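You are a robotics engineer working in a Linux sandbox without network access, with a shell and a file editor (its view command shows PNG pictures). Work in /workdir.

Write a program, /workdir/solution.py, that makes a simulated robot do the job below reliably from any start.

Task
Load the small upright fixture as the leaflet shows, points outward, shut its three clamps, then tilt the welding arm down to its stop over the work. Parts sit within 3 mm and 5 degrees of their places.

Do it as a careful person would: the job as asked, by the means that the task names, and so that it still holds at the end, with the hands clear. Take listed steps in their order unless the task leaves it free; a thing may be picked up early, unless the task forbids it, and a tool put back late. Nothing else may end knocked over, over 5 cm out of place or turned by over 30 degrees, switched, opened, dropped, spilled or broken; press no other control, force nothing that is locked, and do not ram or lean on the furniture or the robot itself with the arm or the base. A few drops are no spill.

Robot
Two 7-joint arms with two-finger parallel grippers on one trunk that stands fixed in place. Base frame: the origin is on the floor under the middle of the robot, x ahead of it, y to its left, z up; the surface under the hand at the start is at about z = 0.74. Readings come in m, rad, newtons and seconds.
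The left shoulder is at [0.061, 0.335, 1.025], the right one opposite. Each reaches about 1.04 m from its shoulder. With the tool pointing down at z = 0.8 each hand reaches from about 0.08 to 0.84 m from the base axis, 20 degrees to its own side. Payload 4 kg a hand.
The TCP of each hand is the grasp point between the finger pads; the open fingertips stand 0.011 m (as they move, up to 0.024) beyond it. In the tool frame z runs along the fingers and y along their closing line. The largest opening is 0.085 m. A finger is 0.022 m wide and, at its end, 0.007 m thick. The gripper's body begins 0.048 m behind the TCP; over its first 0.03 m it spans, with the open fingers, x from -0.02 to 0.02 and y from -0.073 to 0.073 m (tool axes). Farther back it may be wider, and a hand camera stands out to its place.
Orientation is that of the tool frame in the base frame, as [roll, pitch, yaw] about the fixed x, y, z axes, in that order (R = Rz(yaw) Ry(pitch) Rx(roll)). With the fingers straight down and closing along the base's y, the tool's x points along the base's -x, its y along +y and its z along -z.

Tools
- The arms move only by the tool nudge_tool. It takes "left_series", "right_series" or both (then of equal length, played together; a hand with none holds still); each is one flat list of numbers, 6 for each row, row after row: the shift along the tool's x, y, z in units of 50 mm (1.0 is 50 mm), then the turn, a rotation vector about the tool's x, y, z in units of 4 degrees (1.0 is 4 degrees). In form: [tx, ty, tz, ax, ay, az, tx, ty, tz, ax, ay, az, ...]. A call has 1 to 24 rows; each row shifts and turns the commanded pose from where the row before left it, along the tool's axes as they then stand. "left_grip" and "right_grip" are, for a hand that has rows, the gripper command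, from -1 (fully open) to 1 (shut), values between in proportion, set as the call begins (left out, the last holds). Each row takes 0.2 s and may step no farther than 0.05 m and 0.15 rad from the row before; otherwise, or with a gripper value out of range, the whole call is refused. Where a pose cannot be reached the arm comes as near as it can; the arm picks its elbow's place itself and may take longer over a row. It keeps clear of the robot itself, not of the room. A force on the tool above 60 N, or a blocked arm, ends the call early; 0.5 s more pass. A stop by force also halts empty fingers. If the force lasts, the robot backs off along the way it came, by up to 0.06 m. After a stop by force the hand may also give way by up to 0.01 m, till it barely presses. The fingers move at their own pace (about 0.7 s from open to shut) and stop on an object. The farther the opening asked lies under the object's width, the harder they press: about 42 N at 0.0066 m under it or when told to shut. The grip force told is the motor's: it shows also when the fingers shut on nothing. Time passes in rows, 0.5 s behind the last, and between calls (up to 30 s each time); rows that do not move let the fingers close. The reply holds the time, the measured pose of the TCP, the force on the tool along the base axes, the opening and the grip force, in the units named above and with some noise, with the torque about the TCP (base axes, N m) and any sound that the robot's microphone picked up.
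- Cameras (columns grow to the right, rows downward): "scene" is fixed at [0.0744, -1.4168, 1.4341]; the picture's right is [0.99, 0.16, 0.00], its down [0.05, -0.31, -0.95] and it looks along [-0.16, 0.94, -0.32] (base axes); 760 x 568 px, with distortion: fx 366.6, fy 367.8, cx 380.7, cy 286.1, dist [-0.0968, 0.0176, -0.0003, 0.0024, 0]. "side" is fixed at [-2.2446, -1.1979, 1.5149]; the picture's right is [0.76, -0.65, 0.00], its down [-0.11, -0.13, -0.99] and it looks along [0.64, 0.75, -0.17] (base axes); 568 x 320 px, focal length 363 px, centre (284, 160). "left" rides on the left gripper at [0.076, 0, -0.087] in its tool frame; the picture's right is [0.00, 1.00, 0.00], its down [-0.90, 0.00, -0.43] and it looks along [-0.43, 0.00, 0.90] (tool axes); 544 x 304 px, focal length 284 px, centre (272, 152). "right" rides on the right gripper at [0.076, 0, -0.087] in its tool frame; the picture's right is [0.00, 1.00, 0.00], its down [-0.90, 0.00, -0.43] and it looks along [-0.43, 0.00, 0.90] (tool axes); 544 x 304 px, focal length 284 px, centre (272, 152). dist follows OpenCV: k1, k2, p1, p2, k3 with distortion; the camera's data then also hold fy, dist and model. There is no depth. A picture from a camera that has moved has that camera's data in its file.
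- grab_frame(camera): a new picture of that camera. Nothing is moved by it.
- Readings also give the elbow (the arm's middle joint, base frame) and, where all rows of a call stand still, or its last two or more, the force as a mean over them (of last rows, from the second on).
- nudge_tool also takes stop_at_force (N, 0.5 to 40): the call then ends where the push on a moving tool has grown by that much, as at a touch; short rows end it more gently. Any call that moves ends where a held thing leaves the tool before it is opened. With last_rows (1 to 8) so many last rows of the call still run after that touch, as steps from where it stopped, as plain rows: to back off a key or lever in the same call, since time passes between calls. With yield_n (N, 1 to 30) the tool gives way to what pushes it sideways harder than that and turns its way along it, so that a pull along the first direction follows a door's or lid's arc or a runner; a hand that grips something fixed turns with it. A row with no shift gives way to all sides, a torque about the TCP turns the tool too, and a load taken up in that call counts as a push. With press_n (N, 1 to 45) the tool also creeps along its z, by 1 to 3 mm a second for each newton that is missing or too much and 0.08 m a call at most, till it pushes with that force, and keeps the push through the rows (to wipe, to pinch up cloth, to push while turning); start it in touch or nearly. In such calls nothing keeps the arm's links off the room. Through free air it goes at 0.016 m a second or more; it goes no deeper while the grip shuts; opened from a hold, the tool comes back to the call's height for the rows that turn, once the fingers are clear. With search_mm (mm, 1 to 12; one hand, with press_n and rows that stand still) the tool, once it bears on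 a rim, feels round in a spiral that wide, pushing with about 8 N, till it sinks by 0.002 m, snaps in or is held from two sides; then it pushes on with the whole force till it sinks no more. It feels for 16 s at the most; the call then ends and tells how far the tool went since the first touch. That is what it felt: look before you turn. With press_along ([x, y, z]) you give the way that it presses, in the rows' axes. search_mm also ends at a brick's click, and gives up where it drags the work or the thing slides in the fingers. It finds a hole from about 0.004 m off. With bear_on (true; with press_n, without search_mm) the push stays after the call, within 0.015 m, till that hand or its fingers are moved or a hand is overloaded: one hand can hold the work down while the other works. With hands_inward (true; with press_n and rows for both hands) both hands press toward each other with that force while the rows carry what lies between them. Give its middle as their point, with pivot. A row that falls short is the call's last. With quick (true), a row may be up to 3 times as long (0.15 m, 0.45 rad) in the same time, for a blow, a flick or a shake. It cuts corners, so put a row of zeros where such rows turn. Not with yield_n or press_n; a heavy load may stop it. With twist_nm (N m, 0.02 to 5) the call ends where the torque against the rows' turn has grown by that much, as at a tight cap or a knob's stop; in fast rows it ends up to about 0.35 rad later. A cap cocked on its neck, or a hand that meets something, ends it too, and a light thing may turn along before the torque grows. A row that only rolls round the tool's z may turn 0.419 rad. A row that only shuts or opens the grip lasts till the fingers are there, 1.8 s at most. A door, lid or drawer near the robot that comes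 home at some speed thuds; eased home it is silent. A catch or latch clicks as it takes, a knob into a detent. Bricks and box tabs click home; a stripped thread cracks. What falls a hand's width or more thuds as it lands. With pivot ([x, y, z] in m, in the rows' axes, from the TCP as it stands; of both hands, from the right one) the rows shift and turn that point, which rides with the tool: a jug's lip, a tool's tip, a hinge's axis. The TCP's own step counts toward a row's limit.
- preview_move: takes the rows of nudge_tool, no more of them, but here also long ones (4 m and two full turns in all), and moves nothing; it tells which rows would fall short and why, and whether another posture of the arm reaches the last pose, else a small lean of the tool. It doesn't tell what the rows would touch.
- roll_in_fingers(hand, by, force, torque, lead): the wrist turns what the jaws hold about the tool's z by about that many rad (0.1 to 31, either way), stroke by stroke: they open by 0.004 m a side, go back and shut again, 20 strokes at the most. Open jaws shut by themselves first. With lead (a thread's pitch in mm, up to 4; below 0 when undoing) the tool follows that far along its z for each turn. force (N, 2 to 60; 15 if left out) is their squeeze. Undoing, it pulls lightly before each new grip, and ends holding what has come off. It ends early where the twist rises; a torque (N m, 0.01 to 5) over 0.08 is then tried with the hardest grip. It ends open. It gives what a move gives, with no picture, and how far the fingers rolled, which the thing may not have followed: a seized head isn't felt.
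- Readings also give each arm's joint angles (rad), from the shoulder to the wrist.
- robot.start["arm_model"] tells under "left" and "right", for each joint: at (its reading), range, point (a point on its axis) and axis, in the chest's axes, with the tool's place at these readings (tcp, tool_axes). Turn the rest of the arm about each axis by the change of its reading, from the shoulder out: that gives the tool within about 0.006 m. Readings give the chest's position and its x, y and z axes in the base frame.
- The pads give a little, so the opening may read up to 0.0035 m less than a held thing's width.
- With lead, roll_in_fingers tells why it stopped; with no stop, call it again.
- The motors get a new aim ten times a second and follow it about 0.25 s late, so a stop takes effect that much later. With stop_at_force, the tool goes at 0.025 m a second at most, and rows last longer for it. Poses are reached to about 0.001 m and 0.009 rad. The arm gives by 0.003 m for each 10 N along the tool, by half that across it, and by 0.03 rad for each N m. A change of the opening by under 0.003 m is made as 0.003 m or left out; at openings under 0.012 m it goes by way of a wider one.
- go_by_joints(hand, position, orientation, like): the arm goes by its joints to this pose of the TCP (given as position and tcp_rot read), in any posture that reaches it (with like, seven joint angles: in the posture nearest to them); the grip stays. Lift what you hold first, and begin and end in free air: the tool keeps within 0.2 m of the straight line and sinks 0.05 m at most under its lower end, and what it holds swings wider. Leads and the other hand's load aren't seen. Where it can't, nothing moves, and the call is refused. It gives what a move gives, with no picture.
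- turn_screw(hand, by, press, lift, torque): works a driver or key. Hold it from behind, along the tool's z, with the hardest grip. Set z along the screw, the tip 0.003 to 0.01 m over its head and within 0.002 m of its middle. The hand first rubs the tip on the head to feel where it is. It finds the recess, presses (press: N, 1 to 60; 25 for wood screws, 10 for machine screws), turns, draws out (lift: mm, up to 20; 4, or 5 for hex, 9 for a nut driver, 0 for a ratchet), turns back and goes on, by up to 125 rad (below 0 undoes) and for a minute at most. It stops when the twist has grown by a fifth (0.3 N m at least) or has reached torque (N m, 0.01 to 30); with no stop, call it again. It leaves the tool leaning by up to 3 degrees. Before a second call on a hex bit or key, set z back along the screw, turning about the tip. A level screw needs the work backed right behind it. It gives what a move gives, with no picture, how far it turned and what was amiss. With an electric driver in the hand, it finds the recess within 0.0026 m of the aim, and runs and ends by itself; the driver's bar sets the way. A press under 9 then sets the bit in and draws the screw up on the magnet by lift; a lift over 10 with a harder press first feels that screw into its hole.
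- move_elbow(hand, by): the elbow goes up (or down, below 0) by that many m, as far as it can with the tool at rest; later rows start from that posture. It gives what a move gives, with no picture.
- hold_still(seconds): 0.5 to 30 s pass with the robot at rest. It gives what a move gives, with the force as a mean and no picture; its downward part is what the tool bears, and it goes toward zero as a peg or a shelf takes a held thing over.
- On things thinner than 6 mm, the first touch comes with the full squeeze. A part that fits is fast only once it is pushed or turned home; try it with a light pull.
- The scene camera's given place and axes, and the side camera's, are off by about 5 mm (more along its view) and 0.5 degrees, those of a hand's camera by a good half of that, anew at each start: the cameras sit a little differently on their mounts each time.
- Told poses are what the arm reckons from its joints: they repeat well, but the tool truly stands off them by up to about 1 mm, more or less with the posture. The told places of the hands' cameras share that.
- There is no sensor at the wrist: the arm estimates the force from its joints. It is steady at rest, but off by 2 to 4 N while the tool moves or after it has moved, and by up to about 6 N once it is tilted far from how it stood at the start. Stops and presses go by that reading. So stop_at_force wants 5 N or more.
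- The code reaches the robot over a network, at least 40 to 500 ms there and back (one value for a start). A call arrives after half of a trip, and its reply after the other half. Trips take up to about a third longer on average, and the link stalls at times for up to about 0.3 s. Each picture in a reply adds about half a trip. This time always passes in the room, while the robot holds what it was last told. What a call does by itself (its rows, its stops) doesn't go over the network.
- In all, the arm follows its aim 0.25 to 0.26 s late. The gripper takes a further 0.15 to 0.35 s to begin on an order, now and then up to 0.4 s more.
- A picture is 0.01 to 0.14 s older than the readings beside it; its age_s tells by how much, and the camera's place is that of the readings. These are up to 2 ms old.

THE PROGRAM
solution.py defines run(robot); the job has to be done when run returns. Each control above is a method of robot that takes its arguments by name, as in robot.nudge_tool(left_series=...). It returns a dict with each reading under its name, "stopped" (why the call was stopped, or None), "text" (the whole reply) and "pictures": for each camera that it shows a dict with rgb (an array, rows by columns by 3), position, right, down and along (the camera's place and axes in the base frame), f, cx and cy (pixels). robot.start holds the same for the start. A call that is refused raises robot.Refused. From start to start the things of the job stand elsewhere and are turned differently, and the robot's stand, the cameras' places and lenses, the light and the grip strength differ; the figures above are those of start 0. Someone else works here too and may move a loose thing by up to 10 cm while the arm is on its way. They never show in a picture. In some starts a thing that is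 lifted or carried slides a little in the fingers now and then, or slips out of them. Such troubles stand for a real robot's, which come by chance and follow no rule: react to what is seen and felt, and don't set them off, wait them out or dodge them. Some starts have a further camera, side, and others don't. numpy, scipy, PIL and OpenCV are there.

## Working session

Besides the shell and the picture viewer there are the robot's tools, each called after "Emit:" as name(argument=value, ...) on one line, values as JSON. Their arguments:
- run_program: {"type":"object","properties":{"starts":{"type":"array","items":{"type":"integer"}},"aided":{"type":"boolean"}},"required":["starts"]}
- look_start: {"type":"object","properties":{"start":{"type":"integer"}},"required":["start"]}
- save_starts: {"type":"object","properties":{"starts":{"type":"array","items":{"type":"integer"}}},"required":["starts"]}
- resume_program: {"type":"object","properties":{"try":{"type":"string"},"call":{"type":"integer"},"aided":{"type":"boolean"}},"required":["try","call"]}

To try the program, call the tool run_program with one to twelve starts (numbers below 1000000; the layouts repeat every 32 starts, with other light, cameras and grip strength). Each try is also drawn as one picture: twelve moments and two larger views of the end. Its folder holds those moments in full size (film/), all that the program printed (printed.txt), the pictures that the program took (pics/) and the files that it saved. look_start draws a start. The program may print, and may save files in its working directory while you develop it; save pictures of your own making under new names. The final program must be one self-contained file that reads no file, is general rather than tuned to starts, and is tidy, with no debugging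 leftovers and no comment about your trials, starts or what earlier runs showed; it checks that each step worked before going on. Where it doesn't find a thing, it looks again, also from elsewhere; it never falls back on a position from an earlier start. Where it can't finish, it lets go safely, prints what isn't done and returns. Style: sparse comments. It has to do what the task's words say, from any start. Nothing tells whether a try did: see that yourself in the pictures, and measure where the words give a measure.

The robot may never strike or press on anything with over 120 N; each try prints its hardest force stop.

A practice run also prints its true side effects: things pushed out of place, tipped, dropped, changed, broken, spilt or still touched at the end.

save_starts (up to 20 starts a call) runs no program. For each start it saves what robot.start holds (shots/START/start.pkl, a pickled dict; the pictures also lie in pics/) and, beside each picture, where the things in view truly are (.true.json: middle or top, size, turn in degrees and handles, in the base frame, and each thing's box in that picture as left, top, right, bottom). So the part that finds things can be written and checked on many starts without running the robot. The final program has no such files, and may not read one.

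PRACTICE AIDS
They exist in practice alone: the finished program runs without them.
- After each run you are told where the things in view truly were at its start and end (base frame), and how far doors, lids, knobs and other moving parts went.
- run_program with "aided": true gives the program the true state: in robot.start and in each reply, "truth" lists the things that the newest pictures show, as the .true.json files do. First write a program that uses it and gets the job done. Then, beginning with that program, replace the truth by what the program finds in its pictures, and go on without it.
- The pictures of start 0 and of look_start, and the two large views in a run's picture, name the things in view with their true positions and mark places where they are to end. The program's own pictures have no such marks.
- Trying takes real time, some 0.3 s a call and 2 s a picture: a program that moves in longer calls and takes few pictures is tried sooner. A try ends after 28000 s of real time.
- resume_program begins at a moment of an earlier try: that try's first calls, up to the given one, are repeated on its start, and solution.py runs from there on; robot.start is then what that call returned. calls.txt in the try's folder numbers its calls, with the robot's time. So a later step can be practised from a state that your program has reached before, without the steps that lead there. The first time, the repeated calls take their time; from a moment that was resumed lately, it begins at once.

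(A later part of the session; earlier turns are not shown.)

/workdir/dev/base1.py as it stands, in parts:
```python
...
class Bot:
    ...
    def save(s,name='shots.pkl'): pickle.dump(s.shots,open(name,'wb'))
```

Emit:
run_program(starts=[163,164,165,166,167,168,169,170,171,172,91,247])

```text
start 163: the program ran to its end; ended at 856 s after 371 calls; force stops 0; side effects: none; picture: runs/037_start163/film.png
truly, at the start (base frame, m): spigot foot middle [0.354, -0.252, 0.751], turned 50.0 degrees; pointed upright middle [0.398, 0.162, 0.752], turned -87.0 degrees; spigot foot middle [0.578, -0.215, 0.751], turned -45.0 degrees; pointed upright middle [0.444, 0.241, 0.752], turned -98.0 degrees; short cross tube middle [0.324, -0.004, 0.75], turned 82.0 degrees; right fixture clamp plunger middle [0.436, -0.162, 0.892], slid to 0.0121 (shut -0.001, open 0.014); right fixture clamp lever middle [0.395, -0.179, 0.892], turned to 98.0 degrees (shut 0.0, open 98.0); left fixture clamp lever middle [0.395, 0.089, 0.892], turned to 98.0 degrees (shut 0.0, open 98.0); left fixture clamp plunger middle [0.436, 0.073, 0.892], slid to 0.0121 (shut -0.001, open 0.014); welding arm middle [0.559, -0.037, 0.932], turned to 0.0 degrees (shut 0.0, open 50.0); middle fixture clamp lever middle [0.376, -0.045, 0.862], turned to 98.0 degrees (shut 0.0, open 98.0); middle fixture clamp plunger middle [0.392, -0.045, 0.822], slid to 0.0121 (shut -0.001, open 0.014); clamp bridge middle [0.415, 0.338, 0.748], turned -90.0 degrees; leaflet middle [0.794, -0.045, 1.013], turned -90.0 degrees; star nut middle [0.535, 0.33, 0.751], turned -90.0 degrees; clamp bridge middle [0.415, 0.395, 0.748], turned -90.0 degrees
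truly, at the end (base frame, m): spigot foot middle [0.435, -0.12, 0.781], turned 90.0 degrees; pointed upright middle [0.434, -0.12, 0.869], turned 90.0 degrees; spigot foot middle [0.435, 0.031, 0.781], turned -90.0 degrees; pointed upright middle [0.435, 0.03, 0.869], turned -90.0 degrees; short cross tube middle [0.432, -0.044, 0.82], turned 90.0 degrees
truly, parts that move: right fixture clamp plunger slides from -1 (shut) to 14 (open) mm: 12.1 at the start, 0 to 12.1 on the way, 0 at the end; right fixture clamp lever turns from 0 (shut) to 98 (open) degrees: 98 at the start, -0 to 98 on the way, -0 at the end; left fixture clamp lever turns from 0 (shut) to 98 (open) degrees: 98 at the start, -0 to 98 on the way, -0 at the end; left fixture clamp plunger slides from -1 (shut) to 14 (open) mm: 12.1 at the start, 0 to 12.1 on the way, 0 at the end; welding arm turns from 0 (shut) to 50 (open) degrees: 0 at the start, 0 to 50 on the way, 50 at the end; middle fixture clamp lever turns from 0 (shut) to 98 (open) degrees: 98 at the start, -0 to 98 on the way, -0 at the end; middle fixture clamp plunger slides from -1 (shut) to 14 (open) mm: 12.1 at the start, 0 to 12.1 on the way, 0 at the end
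load the cross tube: the cross tube is not where it was
The fixture is loaded and clamped, the welding arm is down.

start 164: the program ran to its end; ended at 957 s after 419 calls; force stops 0; side effects: none; picture: runs/037_start164/film.png
truly, at the start (base frame, m): spigot foot middle [0.606, -0.154, 0.751], turned 120.0 degrees; pointed upright middle [0.362, 0.179, 0.752], turned -90.0 degrees; spigot foot middle [0.301, -0.263, 0.751], turned -168.0 degrees; pointed upright middle [0.372, 0.245, 0.752], turned -99.0 degrees; short cross tube middle [0.5, 0.133, 0.75], turned 102.0 degrees; welding arm middle [0.509, -0.037, 0.932], turned to 0.0 degrees (shut 0.0, open 50.0); right fixture clamp plunger middle [0.386, -0.163, 0.892], slid to 0.0121 (shut -0.001, open 0.014); right fixture clamp lever middle [0.345, -0.179, 0.892], turned to 98.0 degrees (shut 0.0, open 98.0); middle fixture clamp lever middle [0.326, -0.045, 0.862], turned to 98.0 degrees (shut 0.0, open 98.0); left fixture clamp lever middle [0.345, 0.089, 0.892], turned to 98.0 degrees (shut 0.0, open 98.0); left fixture clamp plunger middle [0.386, 0.073, 0.892], slid to 0.0121 (shut -0.001, open 0.014); middle fixture clamp plunger middle [0.342, -0.045, 0.822], slid to 0.0121 (shut -0.001, open 0.014); leaflet middle [0.744, -0.045, 1.013], turned -90.0 degrees; star nut middle [0.485, 0.33, 0.751], turned -90.0 degrees; clamp bridge middle [0.365, 0.338, 0.748], turned -90.0 degrees; clamp bridge middle [0.365, 0.395, 0.748], turned -90.0 degrees
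truly, at the end (base frame, m): spigot foot middle [0.385, 0.03, 0.781], turned 90.0 degrees; pointed upright middle [0.385, -0.12, 0.869], turned 90.0 degrees; spigot foot middle [0.385, -0.12, 0.781], turned 90.0 degrees; pointed upright middle [0.385, 0.03, 0.869], turned -90.0 degrees; short cross tube middle [0.382, -0.044, 0.82], turned 90.0 degrees
truly, parts that move: welding arm turns from 0 (shut) to 50 (open) degrees: 0 at the start, 0 to 50 on the way, 50 at the end; right fixture clamp plunger slides from -1 (shut) to 14 (open) mm: 12.1 at the start, 0 to 12.1 on the way, 0 at the end; right fixture clamp lever turns from 0 (shut) to 98 (open) degrees: 98 at the start, -0 to 98 on the way, -0 at the end; middle fixture clamp lever turns from 0 (shut) to 98 (open) degrees: 98 at the start, -0 to 98 on the way, -0 at the end; left fixture clamp lever turns from 0 (shut) to 98 (open) degrees: 98 at the start, -0 to 98 on the way, -0 at the end; left fixture clamp plunger slides from -1 (shut) to 14 (open) mm: 12.1 at the start, 0 to 12.1 on the way, 0 at the end; middle fixture clamp plunger slides from -1 (shut) to 14 (open) mm: 12.1 at the start, 0 to 12.1 on the way, 0 at the end
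load the cross tube: the cross tube is not where it was
The fixture is loaded and clamped, the welding arm is down.

start 165: the program ran to its end; ended at 1099 s after 482 calls; force stops 0; side effects: none; picture: runs/037_start165/film.png
truly, at the start (base frame, m): spigot foot middle [0.377, -0.25, 0.751], turned -27.0 degrees; pointed upright middle [0.497, 0.128, 0.752], turned -90.0 degrees; spigot foot middle [0.675, -0.32, 0.751], turned -111.0 degrees; pointed upright middle [0.439, 0.215, 0.752], turned -92.0 degrees; short cross tube middle [0.381, -0.011, 0.75], turned -99.0 degrees; right fixture clamp lever middle [0.445, -0.229, 0.892], turned to 98.0 degrees (shut 0.0, open 98.0); right fixture clamp plunger middle [0.486, -0.212, 0.892], slid to 0.0121 (shut -0.001, open 0.014); left fixture clamp lever middle [0.445, 0.039, 0.892], turned to 98.0 degrees (shut 0.0, open 98.0); left fixture clamp plunger middle [0.486, 0.023, 0.892], slid to 0.0121 (shut -0.001, open 0.014); welding arm middle [0.609, -0.087, 0.932], turned to 0.0 degrees (shut 0.0, open 50.0); middle fixture clamp lever middle [0.426, -0.095, 0.862], turned to 98.0 degrees (shut 0.0, open 98.0); middle fixture clamp plunger middle [0.442, -0.095, 0.822], slid to 0.0121 (shut -0.001, open 0.014); clamp bridge middle [0.465, 0.288, 0.748], turned -90.0 degrees; clamp bridge middle [0.465, 0.345, 0.748], turned -90.0 degrees; star nut middle [0.585, 0.28, 0.751], turned -90.0 degrees; star nut middle [0.585, 0.345, 0.751], turned -90.0 degrees
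truly, at the end (base frame, m): spigot foot middle [0.485, -0.17, 0.781], turned 0.0 degrees; pointed upright middle [0.484, -0.17, 0.869], turned 90.0 degrees; spigot foot middle [0.485, -0.02, 0.781], turned 180.0 degrees; pointed upright middle [0.484, -0.02, 0.868], turned -90.0 degrees; short cross tube middle [0.482, -0.095, 0.82], turned -90.0 degrees
truly, parts that move: right fixture clamp lever turns from 0 (shut) to 98 (open) degrees: 98 at the start, -0 to 98 on the way, -0 at the end; right fixture clamp plunger slides from -1 (shut) to 14 (open) mm: 12.1 at the start, 0 to 12.1 on the way, 0 at the end; left fixture clamp lever turns from 0 (shut) to 98 (open) degrees: 98 at the start, -0 to 98 on the way, -0 at the end; left fixture clamp plunger slides from -1 (shut) to 14 (open) mm: 12.1 at the start, 0 to 12.1 on the way, 0 at the end; welding arm turns from 0 (shut) to 50 (open) degrees: 0 at the start, 0 to 50 on the way, 50 at the end; middle fixture clamp lever turns from 0 (shut) to 98 (open) degrees: 98 at the start, -0 to 98 on the way, -0 at the end; middle fixture clamp plunger slides from -1 (shut) to 14 (open) mm: 12.1 at the start, 0 to 12.1 on the way, 0 at the end
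load the right foot: the foot is not where it was
load the left foot: the foot slipped out
The fixture is loaded and clamped, the welding arm is down.

start 166: the program ran to its end; ended at 873 s after 425 calls; force stops 0; side effects: none; picture: runs/037_start166/film.png
truly, at the start (base frame, m): spigot foot middle [0.622, -0.158, 0.751], turned 115.0 degrees; pointed upright middle [0.48, 0.215, 0.752], turned -99.0 degrees; spigot foot middle [0.385, -0.1, 0.751], turned 46.0 degrees; pointed upright middle [0.453, 0.319, 0.752], turned -104.0 degrees; short cross tube middle [0.387, 0.097, 0.75], turned 127.0 degrees; right fixture clamp lever middle [0.445, -0.129, 0.892], turned to 98.0 degrees (shut 0.0, open 98.0); right fixture clamp plunger middle [0.486, -0.113, 0.892], slid to 0.0121 (shut -0.001, open 0.014); middle fixture clamp lever middle [0.426, 0.005, 0.862], turned to 98.0 degrees (shut 0.0, open 98.0); welding arm middle [0.609, 0.013, 0.932], turned to 0.0 degrees (shut 0.0, open 50.0); left fixture clamp lever middle [0.445, 0.139, 0.892], turned to 98.0 degrees (shut 0.0, open 98.0); middle fixture clamp plunger middle [0.442, 0.005, 0.822], slid to 0.0121 (shut -0.001, open 0.014); left fixture clamp plunger middle [0.486, 0.123, 0.892], slid to 0.0121 (shut -0.001, open 0.014); clamp bridge middle [0.465, 0.388, 0.748], turned -90.0 degrees; clamp bridge middle [0.465, 0.445, 0.748], turned -90.0 degrees; star nut middle [0.585, 0.38, 0.751], turned -90.0 degrees; star nut middle [0.585, 0.445, 0.751], turned -90.0 degrees
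truly, at the end (base frame, m): spigot foot middle [0.485, 0.08, 0.781], turned 0.0 degrees; pointed upright middle [0.484, -0.07, 0.869], turned 90.0 degrees; spigot foot middle [0.485, -0.07, 0.781], turned 0.0 degrees; pointed upright middle [0.485, 0.08, 0.869], turned -90.0 degrees; short cross tube middle [0.482, 0.005, 0.82], turned 90.0 degrees
truly, parts that move: right fixture clamp lever turns from 0 (shut) to 98 (open) degrees: 98 at the start, -0 to 98 on the way, -0 at the end; right fixture clamp plunger slides from -1 (shut) to 14 (open) mm: 12.1 at the start, 0 to 12.1 on the way, 0 at the end; middle fixture clamp lever turns from 0 (shut) to 98 (open) degrees: 98 at the start, -0 to 98 on the way, -0 at the end; welding arm turns from 0 (shut) to 50 (open) degrees: 0 at the start, 0 to 50 on the way, 50 at the end; left fixture clamp lever turns from 0 (shut) to 98 (open) degrees: 98 at the start, -0 to 98 on the way, -0 at the end; middle fixture clamp plunger slides from -1 (shut) to 14 (open) mm: 12.1 at the start, 0 to 12.1 on the way, 0 at the end; left fixture clamp plunger slides from -1 (shut) to 14 (open) mm: 12.1 at the start, 0 to 12.1 on the way, 0 at the end
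The fixture is loaded and clamped, the welding arm is down.

start 167: the program ran to its end; ended at 907 s after 369 calls; force stops 0; side effects: none; picture: runs/037_start167/film.png
truly, at the start (base frame, m): spigot foot middle [0.264, -0.021, 0.751], turned -35.0 degrees; pointed upright middle [0.349, 0.196, 0.752], turned -92.0 degrees; spigot foot middle [0.3, -0.126, 0.751], turned -163.0 degrees; pointed upright middle [0.395, 0.26, 0.752], turned -100.0 degrees; short cross tube middle [0.282, 0.089, 0.75], turned 60.0 degrees; welding arm middle [0.509, -0.037, 0.932], turned to 0.0 degrees (shut 0.0, open 50.0); right fixture clamp plunger middle [0.386, -0.162, 0.892], slid to 0.0121 (shut -0.001, open 0.014); right fixture clamp lever middle [0.345, -0.179, 0.892], turned to 98.0 degrees (shut 0.0, open 98.0); left fixture clamp plunger middle [0.386, 0.073, 0.892], slid to 0.0121 (shut -0.001, open 0.014); left fixture clamp lever middle [0.345, 0.089, 0.892], turned to 98.0 degrees (shut 0.0, open 98.0); middle fixture clamp lever middle [0.326, -0.045, 0.862], turned to 98.0 degrees (shut 0.0, open 98.0); middle fixture clamp plunger middle [0.342, -0.045, 0.822], slid to 0.0121 (shut -0.001, open 0.014); star nut middle [0.485, 0.33, 0.751], turned -90.0 degrees; star nut middle [0.485, 0.395, 0.751], turned -90.0 degrees; clamp bridge middle [0.365, 0.338, 0.748], turned -90.0 degrees; clamp bridge middle [0.365, 0.395, 0.748], turned -90.0 degrees
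truly, at the end (base frame, m): spigot foot middle [0.385, 0.03, 0.781], turned 0.0 degrees; pointed upright middle [0.385, -0.12, 0.869], turned 90.0 degrees; spigot foot middle [0.385, -0.12, 0.781], turned -180.0 degrees; pointed upright middle [0.385, 0.03, 0.868], turned -90.0 degrees; short cross tube middle [0.382, -0.046, 0.82], turned 90.0 degrees; locating peg middle [0.305, 0.785, 0.772], turned -90.0 degrees
truly, parts that move: welding arm turns from 0 (shut) to 50 (open) degrees: 0 at the start, 0 to 50 on the way, 50 at the end; right fixture clamp plunger slides from -1 (shut) to 14 (open) mm: 12.1 at the start, 0 to 12.1 on the way, 0 at the end; right fixture clamp lever turns from 0 (shut) to 98 (open) degrees: 98 at the start, -0 to 98 on the way, -0 at the end; left fixture clamp plunger slides from -1 (shut) to 14 (open) mm: 12.1 at the start, 0 to 12.1 on the way, 0 at the end; left fixture clamp lever turns from 0 (shut) to 98 (open) degrees: 98 at the start, -0 to 98 on the way, -0 at the end; middle fixture clamp lever turns from 0 (shut) to 98 (open) degrees: 98 at the start, -0 to 98 on the way, -0 at the end; middle fixture clamp plunger slides from -1 (shut) to 14 (open) mm: 12.1 at the start, -0 to 12.1 on the way, 0 at the end
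The fixture is loaded and clamped, the welding arm is down.

start 168: the program ran to its end; ended at 899 s after 412 calls; force stops 0; side effects: none; picture: runs/037_start168/film.png
truly, at the start (base frame, m): spigot foot middle [0.284, -0.188, 0.751], turned -113.0 degrees; pointed upright middle [0.658, 0.086, 0.752], turned -140.0 degrees; spigot foot middle [0.416, -0.284, 0.751], turned 38.0 degrees; pointed upright middle [0.814, 0.049, 0.752], turned -123.0 degrees; short cross tube middle [0.441, -0.011, 0.75], turned -122.0 degrees; right fixture clamp lever middle [0.401, -0.159, 0.892], turned to 98.0 degrees (shut 0.0, open 98.0); right fixture clamp plunger middle [0.441, -0.176, 0.892], slid to 0.0121 (shut -0.001, open 0.014); left fixture clamp lever middle [0.59, 0.031, 0.892], turned to 98.0 degrees (shut 0.0, open 98.0); welding arm middle [0.617, -0.174, 0.932], turned to 0.0 degrees (shut 0.0, open 50.0); left fixture clamp plunger middle [0.607, -0.009, 0.892], slid to 0.0121 (shut -0.001, open 0.014); middle fixture clamp lever middle [0.482, -0.05, 0.862], turned to 98.0 degrees (shut 0.0, open 98.0); middle fixture clamp plunger middle [0.493, -0.062, 0.822], slid to 0.0121 (shut -0.001, open 0.014); leaflet middle [0.777, -0.346, 1.013], turned -135.0 degrees
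truly, at the end (base frame, m): spigot foot middle [0.576, -0.038, 0.781], turned -45.0 degrees; pointed upright middle [0.469, -0.145, 0.869], turned 45.0 degrees; pointed upright middle [0.576, -0.038, 0.869], turned -136.0 degrees; short cross tube middle [0.522, -0.09, 0.82], turned -135.0 degrees
truly, parts that move: right fixture clamp lever turns from 0 (shut) to 98 (open) degrees: 98 at the start, -0 to 98 on the way, -0 at the end; right fixture clamp plunger slides from -1 (shut) to 14 (open) mm: 12.1 at the start, 0 to 12.1 on the way, 0 at the end; left fixture clamp lever turns from 0 (shut) to 98 (open) degrees: 98 at the start, -0 to 98 on the way, -0 at the end; welding arm turns from 0 (shut) to 50 (open) degrees: 0 at the start, 0 to 50 on the way, 50 at the end; left fixture clamp plunger slides from -1 (shut) to 14 (open) mm: 12.1 at the start, 0 to 12.1 on the way, 0 at the end; middle fixture clamp lever turns from 0 (shut) to 98 (open) degrees: 98 at the start, -0 to 98 on the way, -0 at the end; middle fixture clamp plunger slides from -1 (shut) to 14 (open) mm: 12.1 at the start, 0 to 12.1 on the way, 0 at the end
The fixture is loaded and clamped, the welding arm is down.

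start 169: the program ran to its end; ended at 784 s after 380 calls; force stops 0; side effects: none; picture: runs/037_start169/film.png
truly, at the start (base frame, m): spigot foot middle [0.586, -0.287, 0.751], turned -175.0 degrees; pointed upright middle [0.694, 0.131, 0.752], turned -126.0 degrees; spigot foot middle [0.471, -0.089, 0.751], turned -172.0 degrees; pointed upright middle [0.6, 0.242, 0.752], turned -85.0 degrees; short cross tube middle [0.515, 0.035, 0.75], turned -96.0 degrees; left fixture clamp lever middle [0.545, 0.089, 0.892], turned to 98.0 degrees (shut 0.0, open 98.0); right fixture clamp lever middle [0.545, -0.179, 0.892], turned to 98.0 degrees (shut 0.0, open 98.0); left fixture clamp plunger middle [0.586, 0.073, 0.892], slid to 0.0121 (shut -0.001, open 0.014); right fixture clamp plunger middle [0.586, -0.163, 0.892], slid to 0.0121 (shut -0.001, open 0.014); middle fixture clamp lever middle [0.526, -0.045, 0.862], turned to 98.0 degrees (shut 0.0, open 98.0); middle fixture clamp plunger middle [0.542, -0.045, 0.822], slid to 0.0121 (shut -0.001, open 0.014); welding arm middle [0.709, -0.037, 0.932], turned to 0.0 degrees (shut 0.0, open 50.0); clamp bridge middle [0.565, 0.338, 0.748], turned -90.0 degrees; clamp bridge middle [0.565, 0.395, 0.748], turned -90.0 degrees
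truly, at the end (base frame, m): spigot foot middle [0.585, 0.03, 0.781], turned -180.0 degrees; pointed upright middle [0.584, -0.12, 0.869], turned 90.0 degrees; spigot foot middle [0.585, -0.12, 0.781], turned 180.0 degrees; pointed upright middle [0.584, 0.03, 0.869], turned -90.0 degrees; short cross tube middle [0.582, -0.045, 0.82], turned -90.0 degrees
truly, parts that move: left fixture clamp lever turns from 0 (shut) to 98 (open) degrees: 98 at the start, -0 to 98 on the way, -0 at the end; right fixture clamp lever turns from 0 (shut) to 98 (open) degrees: 98 at the start, -0 to 98 on the way, -0 at the end; left fixture clamp plunger slides from -1 (shut) to 14 (open) mm: 12.1 at the start, 0 to 12.1 on the way, 0 at the end; right fixture clamp plunger slides from -1 (shut) to 14 (open) mm: 12.1 at the start, 0 to 12.1 on the way, 0 at the end; middle fixture clamp lever turns from 0 (shut) to 98 (open) degrees: 98 at the start, -0 to 98 on the way, -0 at the end; middle fixture clamp plunger slides from -1 (shut) to 14 (open) mm: 12.1 at the start, 0 to 12.1 on the way, 0 at the end; welding arm turns from 0 (shut) to 50 (open) degrees: 0 at the start, 0 to 50 on the way, 50 at the end
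The fixture is loaded and clamped, the welding arm is down.

start 170: the program ran to its end; ended at 903 s after 428 calls; force stops 0; side effects: none; picture: runs/037_start170/film.png
truly, at the start (base frame, m): spigot foot middle [0.719, -0.169, 0.751], turned -80.0 degrees; pointed upright middle [0.552, 0.189, 0.752], turned -83.0 degrees; spigot foot middle [0.513, -0.278, 0.751], turned -100.0 degrees; pointed upright middle [0.49, 0.267, 0.752], turned -79.0 degrees; short cross tube middle [0.445, -0.114, 0.75], turned -71.0 degrees; left fixture clamp lever middle [0.495, 0.089, 0.892], turned to 98.0 degrees (shut 0.0, open 98.0); right fixture clamp lever middle [0.495, -0.179, 0.892], turned to 98.0 degrees (shut 0.0, open 98.0); left fixture clamp plunger middle [0.536, 0.073, 0.892], slid to 0.0121 (shut -0.001, open 0.014); right fixture clamp plunger middle [0.536, -0.163, 0.892], slid to 0.0121 (shut -0.001, open 0.014); middle fixture clamp lever middle [0.476, -0.045, 0.862], turned to 98.0 degrees (shut 0.0, open 98.0); middle fixture clamp plunger middle [0.492, -0.045, 0.822], slid to 0.0121 (shut -0.001, open 0.014); welding arm middle [0.659, -0.037, 0.932], turned to 0.0 degrees (shut 0.0, open 50.0); clamp bridge middle [0.515, 0.338, 0.748], turned -90.0 degrees; star nut middle [0.635, 0.33, 0.751], turned -90.0 degrees; clamp bridge middle [0.515, 0.395, 0.748], turned -90.0 degrees
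truly, at the end (base frame, m): spigot foot middle [0.535, 0.03, 0.781], turned -90.0 degrees; pointed upright middle [0.534, -0.12, 0.869], turned 90.0 degrees; spigot foot middle [0.535, -0.12, 0.781], turned -90.0 degrees; pointed upright middle [0.534, 0.03, 0.869], turned -90.0 degrees; short cross tube middle [0.532, -0.044, 0.82], turned -90.0 degrees
truly, parts that move: left fixture clamp lever turns from 0 (shut) to 98 (open) degrees: 98 at the start, -0 to 98 on the way, -0 at the end; right fixture clamp lever turns from 0 (shut) to 98 (open) degrees: 98 at the start, -0 to 98 on the way, -0 at the end; left fixture clamp plunger slides from -1 (shut) to 14 (open) mm: 12.1 at the start, 0 to 12.1 on the way, 0 at the end; right fixture clamp plunger slides from -1 (shut) to 14 (open) mm: 12.1 at the start, 0 to 12.1 on the way, 0 at the end; middle fixture clamp lever turns from 0 (shut) to 98 (open) degrees: 98 at the start, -0 to 98 on the way, -0 at the end; middle fixture clamp plunger slides from -1 (shut) to 14 (open) mm: 12.1 at the start, 0 to 12.1 on the way, 0 at the end; welding arm turns from 0 (shut) to 50 (open) degrees: 0 at the start, 0 to 50 on the way, 50 at the end
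load the right upright: the upright is not where it was
The fixture is loaded and clamped, the welding arm is down.

start 171: the program ran to its end; ended at 966 s after 445 calls; force stops 0; side effects: none; picture: runs/037_start171/film.png
truly, at the start (base frame, m): spigot foot middle [0.491, -0.139, 0.751], turned -8.0 degrees; pointed upright middle [0.39, 0.179, 0.752], turned -80.0 degrees; spigot foot middle [0.499, -0.272, 0.751], turned -71.0 degrees; pointed upright middle [0.466, 0.269, 0.752], turned -82.0 degrees; short cross tube middle [0.283, 0.031, 0.75], turned -62.0 degrees; welding arm middle [0.509, -0.037, 0.932], turned to 0.0 degrees (shut 0.0, open 50.0); right fixture clamp plunger middle [0.386, -0.163, 0.892], slid to 0.0121 (shut -0.001, open 0.014); right fixture clamp lever middle [0.345, -0.179, 0.892], turned to 98.0 degrees (shut 0.0, open 98.0); left fixture clamp lever middle [0.345, 0.089, 0.892], turned to 98.0 degrees (shut 0.0, open 98.0); left fixture clamp plunger middle [0.386, 0.073, 0.892], slid to 0.0121 (shut -0.001, open 0.014); middle fixture clamp lever middle [0.326, -0.045, 0.862], turned to 98.0 degrees (shut 0.0, open 98.0); middle fixture clamp plunger middle [0.342, -0.045, 0.822], slid to 0.0121 (shut -0.001, open 0.014); leaflet middle [0.744, -0.045, 1.013], turned -90.0 degrees; star nut middle [0.485, 0.33, 0.751], turned -90.0 degrees; clamp bridge middle [0.365, 0.338, 0.748], turned -90.0 degrees; star nut middle [0.485, 0.395, 0.751], turned -90.0 degrees
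truly, at the end (base frame, m): spigot foot middle [0.385, -0.12, 0.781], turned 0.0 degrees; pointed upright middle [0.384, -0.12, 0.869], turned 90.0 degrees; spigot foot middle [0.385, 0.03, 0.781], turned -90.0 degrees; pointed upright middle [0.384, 0.03, 0.869], turned -90.0 degrees; short cross tube middle [0.382, -0.045, 0.82], turned -90.0 degrees
truly, parts that move: welding arm turns from 0 (shut) to 50 (open) degrees: 0 at the start, 0 to 50 on the way, 50 at the end; right fixture clamp plunger slides from -1 (shut) to 14 (open) mm: 12.1 at the start, 0 to 12.1 on the way, 0 at the end; right fixture clamp lever turns from 0 (shut) to 98 (open) degrees: 98 at the start, -0 to 98 on the way, -0 at the end; left fixture clamp lever turns from 0 (shut) to 98 (open) degrees: 98 at the start, -0 to 98 on the way, -0 at the end; left fixture clamp plunger slides from -1 (shut) to 14 (open) mm: 12.1 at the start, 0 to 12.1 on the way, 0 at the end; middle fixture clamp lever turns from 0 (shut) to 98 (open) degrees: 98 at the start, -0 to 98 on the way, -0 at the end; middle fixture clamp plunger slides from -1 (shut) to 14 (open) mm: 12.1 at the start, 0 to 12.2 on the way, 0 at the end
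The fixture is loaded and clamped, the welding arm is down.

start 172: the program ran to its end; ended at 819 s after 371 calls; force stops 0; side effects: none; picture: runs/037_start172/film.png
truly, at the start (base frame, m): spigot foot middle [0.336, -0.132, 0.751], turned 35.0 degrees; pointed upright middle [0.511, 0.222, 0.752], turned -104.0 degrees; spigot foot middle [0.473, -0.239, 0.751], turned -12.0 degrees; pointed upright middle [0.422, 0.32, 0.752], turned -83.0 degrees; short cross tube middle [0.342, 0.129, 0.75], turned 81.0 degrees; right fixture clamp plunger middle [0.436, -0.112, 0.892], slid to 0.0121 (shut -0.001, open 0.014); right fixture clamp lever middle [0.395, -0.129, 0.892], turned to 98.0 degrees (shut 0.0, open 98.0); welding arm middle [0.559, 0.013, 0.932], turned to 0.0 degrees (shut 0.0, open 50.0); middle fixture clamp lever middle [0.376, 0.005, 0.862], turned to 98.0 degrees (shut 0.0, open 98.0); left fixture clamp lever middle [0.395, 0.139, 0.892], turned to 98.0 degrees (shut 0.0, open 98.0); middle fixture clamp plunger middle [0.392, 0.005, 0.822], slid to 0.0121 (shut -0.001, open 0.014); left fixture clamp plunger middle [0.436, 0.123, 0.892], slid to 0.0121 (shut -0.001, open 0.014); leaflet middle [0.794, 0.005, 1.013], turned -90.0 degrees; clamp bridge middle [0.415, 0.388, 0.748], turned -90.0 degrees; star nut middle [0.535, 0.38, 0.751], turned -90.0 degrees
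truly, at the end (base frame, m): spigot foot middle [0.435, -0.07, 0.781], turned 90.0 degrees; pointed upright middle [0.434, -0.07, 0.868], turned 90.0 degrees; spigot foot middle [0.435, 0.08, 0.781], turned 0.0 degrees; pointed upright middle [0.435, 0.08, 0.868], turned -90.0 degrees; short cross tube middle [0.432, 0.005, 0.82], turned 90.0 degrees
truly, parts that move: right fixture clamp plunger slides from -1 (shut) to 14 (open) mm: 12.1 at the start, 0 to 12.1 on the way, 0 at the end; right fixture clamp lever turns from 0 (shut) to 98 (open) degrees: 98 at the start, -0 to 98 on the way, -0 at the end; welding arm turns from 0 (shut) to 50 (open) degrees: 0 at the start, 0 to 50 on the way, 50 at the end; middle fixture clamp lever turns from 0 (shut) to 98 (open) degrees: 98 at the start, -0 to 98 on the way, -0 at the end; left fixture clamp lever turns from 0 (shut) to 98 (open) degrees: 98 at the start, -0 to 98 on the way, -0 at the end; middle fixture clamp plunger slides from -1 (shut) to 14 (open) mm: 12.1 at the start, 0 to 12.1 on the way, 0 at the end; left fixture clamp plunger slides from -1 (shut) to 14 (open) mm: 12.1 at the start, 0 to 12.1 on the way, 0 at the end
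load the left foot: the foot is not where it was
The fixture is loaded and clamped, the welding arm is down.

start 91: the program ran to its end; ended at 923 s after 366 calls; force stops 0; side effects: none; picture: runs/037_start91/film.png
truly, at the start (base frame, m): spigot foot middle [0.55, -0.327, 0.751], turned -22.0 degrees; pointed upright middle [0.672, 0.107, 0.752], turned -90.0 degrees; spigot foot middle [0.678, -0.336, 0.751], turned -99.0 degrees; pointed upright middle [0.634, 0.223, 0.752], turned -85.0 degrees; short cross tube middle [0.523, -0.049, 0.75], turned -78.0 degrees; right fixture clamp lever middle [0.595, -0.229, 0.892], turned to 98.0 degrees (shut 0.0, open 98.0); right fixture clamp plunger middle [0.636, -0.213, 0.892], slid to 0.0121 (shut -0.001, open 0.014); left fixture clamp lever middle [0.595, 0.039, 0.892], turned to 98.0 degrees (shut 0.0, open 98.0); middle fixture clamp lever middle [0.576, -0.095, 0.862], turned to 98.0 degrees (shut 0.0, open 98.0); left fixture clamp plunger middle [0.636, 0.023, 0.892], slid to 0.0121 (shut -0.001, open 0.014); middle fixture clamp plunger middle [0.592, -0.095, 0.822], slid to 0.0121 (shut -0.001, open 0.014); welding arm middle [0.759, -0.087, 0.932], turned to 0.0 degrees (shut 0.0, open 50.0)
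truly, at the end (base frame, m): spigot foot middle [0.635, -0.02, 0.781], turned 0.0 degrees; pointed upright middle [0.635, -0.17, 0.869], turned 90.0 degrees; spigot foot middle [0.635, -0.17, 0.781], turned -180.0 degrees; pointed upright middle [0.634, -0.02, 0.868], turned -90.0 degrees; short cross tube middle [0.632, -0.095, 0.82], turned -90.0 degrees
truly, parts that move: right fixture clamp lever turns from 0 (shut) to 98 (open) degrees: 98 at the start, -0 to 98 on the way, -0 at the end; right fixture clamp plunger slides from -1 (shut) to 14 (open) mm: 12.1 at the start, 0 to 12.1 on the way, 0 at the end; left fixture clamp lever turns from 0 (shut) to 98 (open) degrees: 98 at the start, -0 to 98 on the way, -0 at the end; middle fixture clamp lever turns from 0 (shut) to 98 (open) degrees: 98 at the start, -0 to 98 on the way, -0 at the end; left fixture clamp plunger slides from -1 (shut) to 14 (open) mm: 12.1 at the start, 0 to 12.1 on the way, 0 at the end; middle fixture clamp plunger slides from -1 (shut) to 14 (open) mm: 12.1 at the start, 0 to 12.1 on the way, 0 at the end; welding arm turns from 0 (shut) to 50 (open) degrees: 0 at the start, 0 to 50 on the way, 50 at the end
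The fixture is loaded and clamped, the welding arm is down.

start 247: the program ran to its end; ended at 935 s after 389 calls; force stops 0; side effects: none; picture: runs/037_start247/film.png
truly, at the start (base frame, m): spigot foot middle [0.574, -0.472, 0.751], turned 24.0 degrees; pointed upright middle [0.51, -0.141, 0.752], turned -93.0 degrees; spigot foot middle [0.662, -0.485, 0.751], turned 3.0 degrees; pointed upright middle [0.456, -0.03, 0.752], turned -90.0 degrees; short cross tube middle [0.374, -0.31, 0.75], turned 105.0 degrees; right fixture clamp lever middle [0.446, -0.479, 0.892], turned to 98.0 degrees (shut 0.0, open 98.0); right fixture clamp plunger middle [0.486, -0.462, 0.892], slid to 0.0121 (shut -0.001, open 0.014); middle fixture clamp lever middle [0.426, -0.345, 0.862], turned to 98.0 degrees (shut 0.0, open 98.0); left fixture clamp lever middle [0.445, -0.211, 0.892], turned to 98.0 degrees (shut 0.0, open 98.0); left fixture clamp plunger middle [0.486, -0.227, 0.892], slid to 0.0121 (shut -0.001, open 0.014); welding arm middle [0.609, -0.337, 0.932], turned to 0.0 degrees (shut 0.0, open 50.0); middle fixture clamp plunger middle [0.443, -0.345, 0.822], slid to 0.0121 (shut -0.001, open 0.014); clamp bridge middle [0.465, 0.038, 0.748], turned -90.0 degrees; star nut middle [0.585, 0.03, 0.751], turned -90.0 degrees; clamp bridge middle [0.465, 0.095, 0.748], turned -90.0 degrees; star nut middle [0.585, 0.095, 0.751], turned -90.0 degrees
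truly, at the end (base frame, m): spigot foot middle [0.485, -0.42, 0.781], turned -89.0 degrees; pointed upright middle [0.485, -0.42, 0.868], turned 91.0 degrees; spigot foot middle [0.485, -0.269, 0.781], turned 0.0 degrees; pointed upright middle [0.484, -0.27, 0.869], turned -90.0 degrees; short cross tube middle [0.482, -0.345, 0.82], turned 90.0 degrees; right fixture clamp lever middle [0.471, -0.531, 0.892], turned to -0.0 degrees (shut 0.0, open 98.0)
truly, parts that move: right fixture clamp lever turns from 0 (shut) to 98 (open) degrees: 98 at the start, -0 to 98 on the way, -0 at the end; right fixture clamp plunger slides from -1 (shut) to 14 (open) mm: 12.1 at the start, 0 to 12.1 on the way, 0 at the end; middle fixture clamp lever turns from 0 (shut) to 98 (open) degrees: 98 at the start, -0 to 98 on the way, -0 at the end; left fixture clamp lever turns from 0 (shut) to 98 (open) degrees: 98 at the start, -0 to 98 on the way, -0 at the end; left fixture clamp plunger slides from -1 (shut) to 14 (open) mm: 12.1 at the start, 0 to 12.1 on the way, 0 at the end; welding arm turns from 0 (shut) to 50 (open) degrees: 0 at the start, 0 to 50 on the way, 50 at the end; middle fixture clamp plunger slides from -1 (shut) to 14 (open) mm: 12.1 at the start, 0 to 12.1 on the way, 0 at the end
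The fixture is loaded and clamped, the welding arm is down.
```

```bash
cd /workdir && ls runs/037_start168 runs/037_start168/film && ls runs/037_start168/pics | tail -8
```

```text
runs/037_start168:
calls.txt
film
film.png
pics
printed.txt
solution.py

runs/037_start168/film:
00_0s.png
01_31s.png
02_70s.png
03_102s.png
04_152s.png
05_196s.png
06_290s.png
07_368s.png
08_513s.png
09_632s.png
10_832s.png
11_899s.png
441_left.json
441_left.png
444_left.json
444_left.png
448_left.json
448_left.png
460_left.json
460_left.png
```

View /workdir/runs/037_start168/film.png

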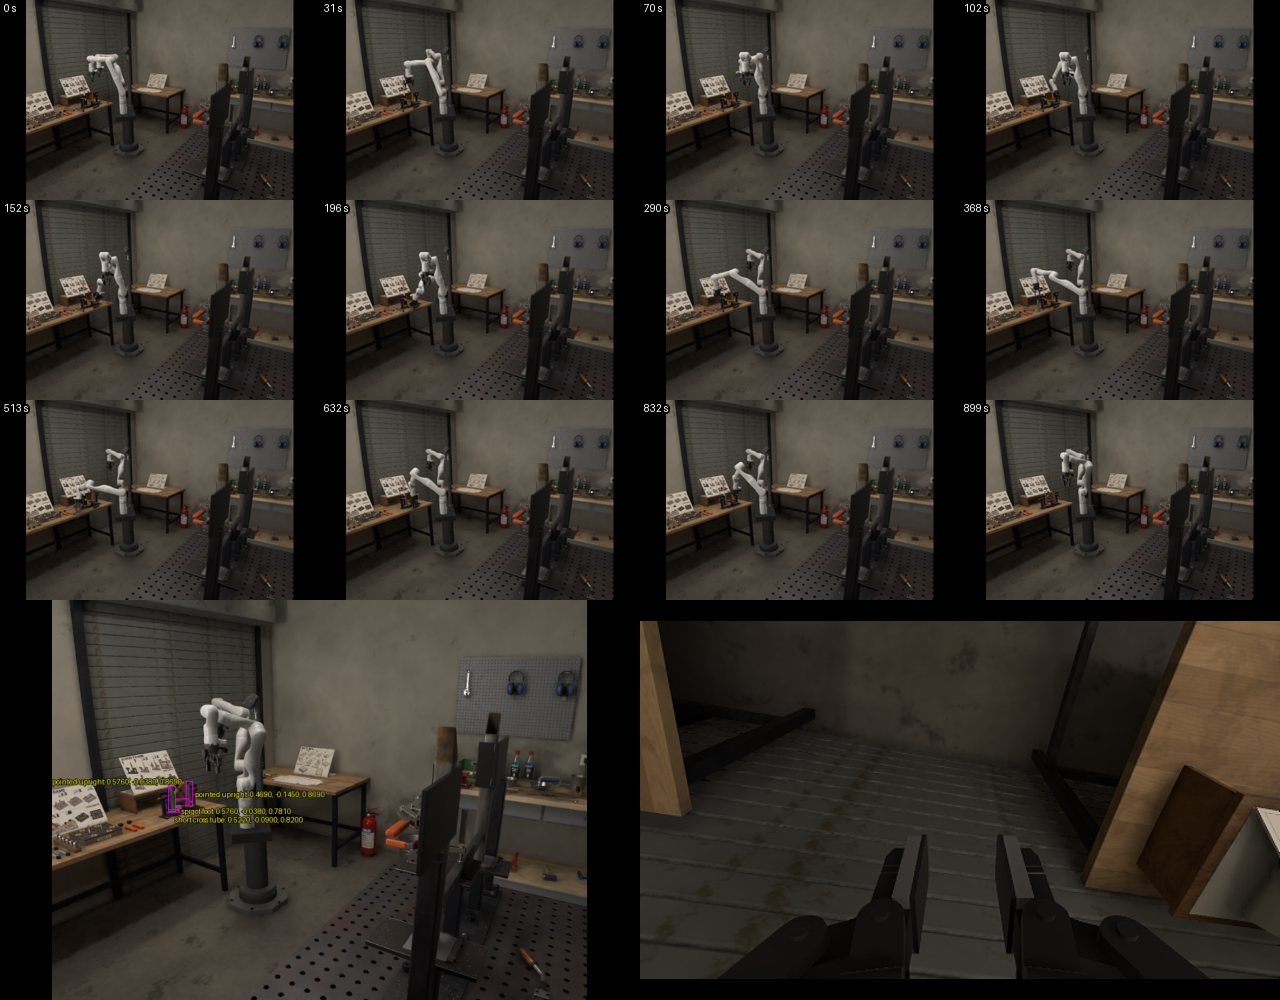

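```bash
cd /workdir && python - <<'E'
import glob
from PIL import Image
fs=sorted(glob.glob('runs/037_start168/pics/*.png'))[-6:]
print(fs)
im=Image.new('RGB',(544*2,304*3))
for k,f in enumerate(fs): im.paste(Image.open(f).convert('RGB'),(544*(k%2),304*(k//2)))
im.resize((1500,int(1500*912/1088))).save('/tmp/end168.png')
E
```

```text
['runs/037_start168/pics/428_left.png', 'runs/037_start168/pics/438_left.png', 'runs/037_start168/pics/441_left.png', 'runs/037_start168/pics/444_left.png', 'runs/037_start168/pics/448_left.png', 'runs/037_start168/pics/460_left.png']
```

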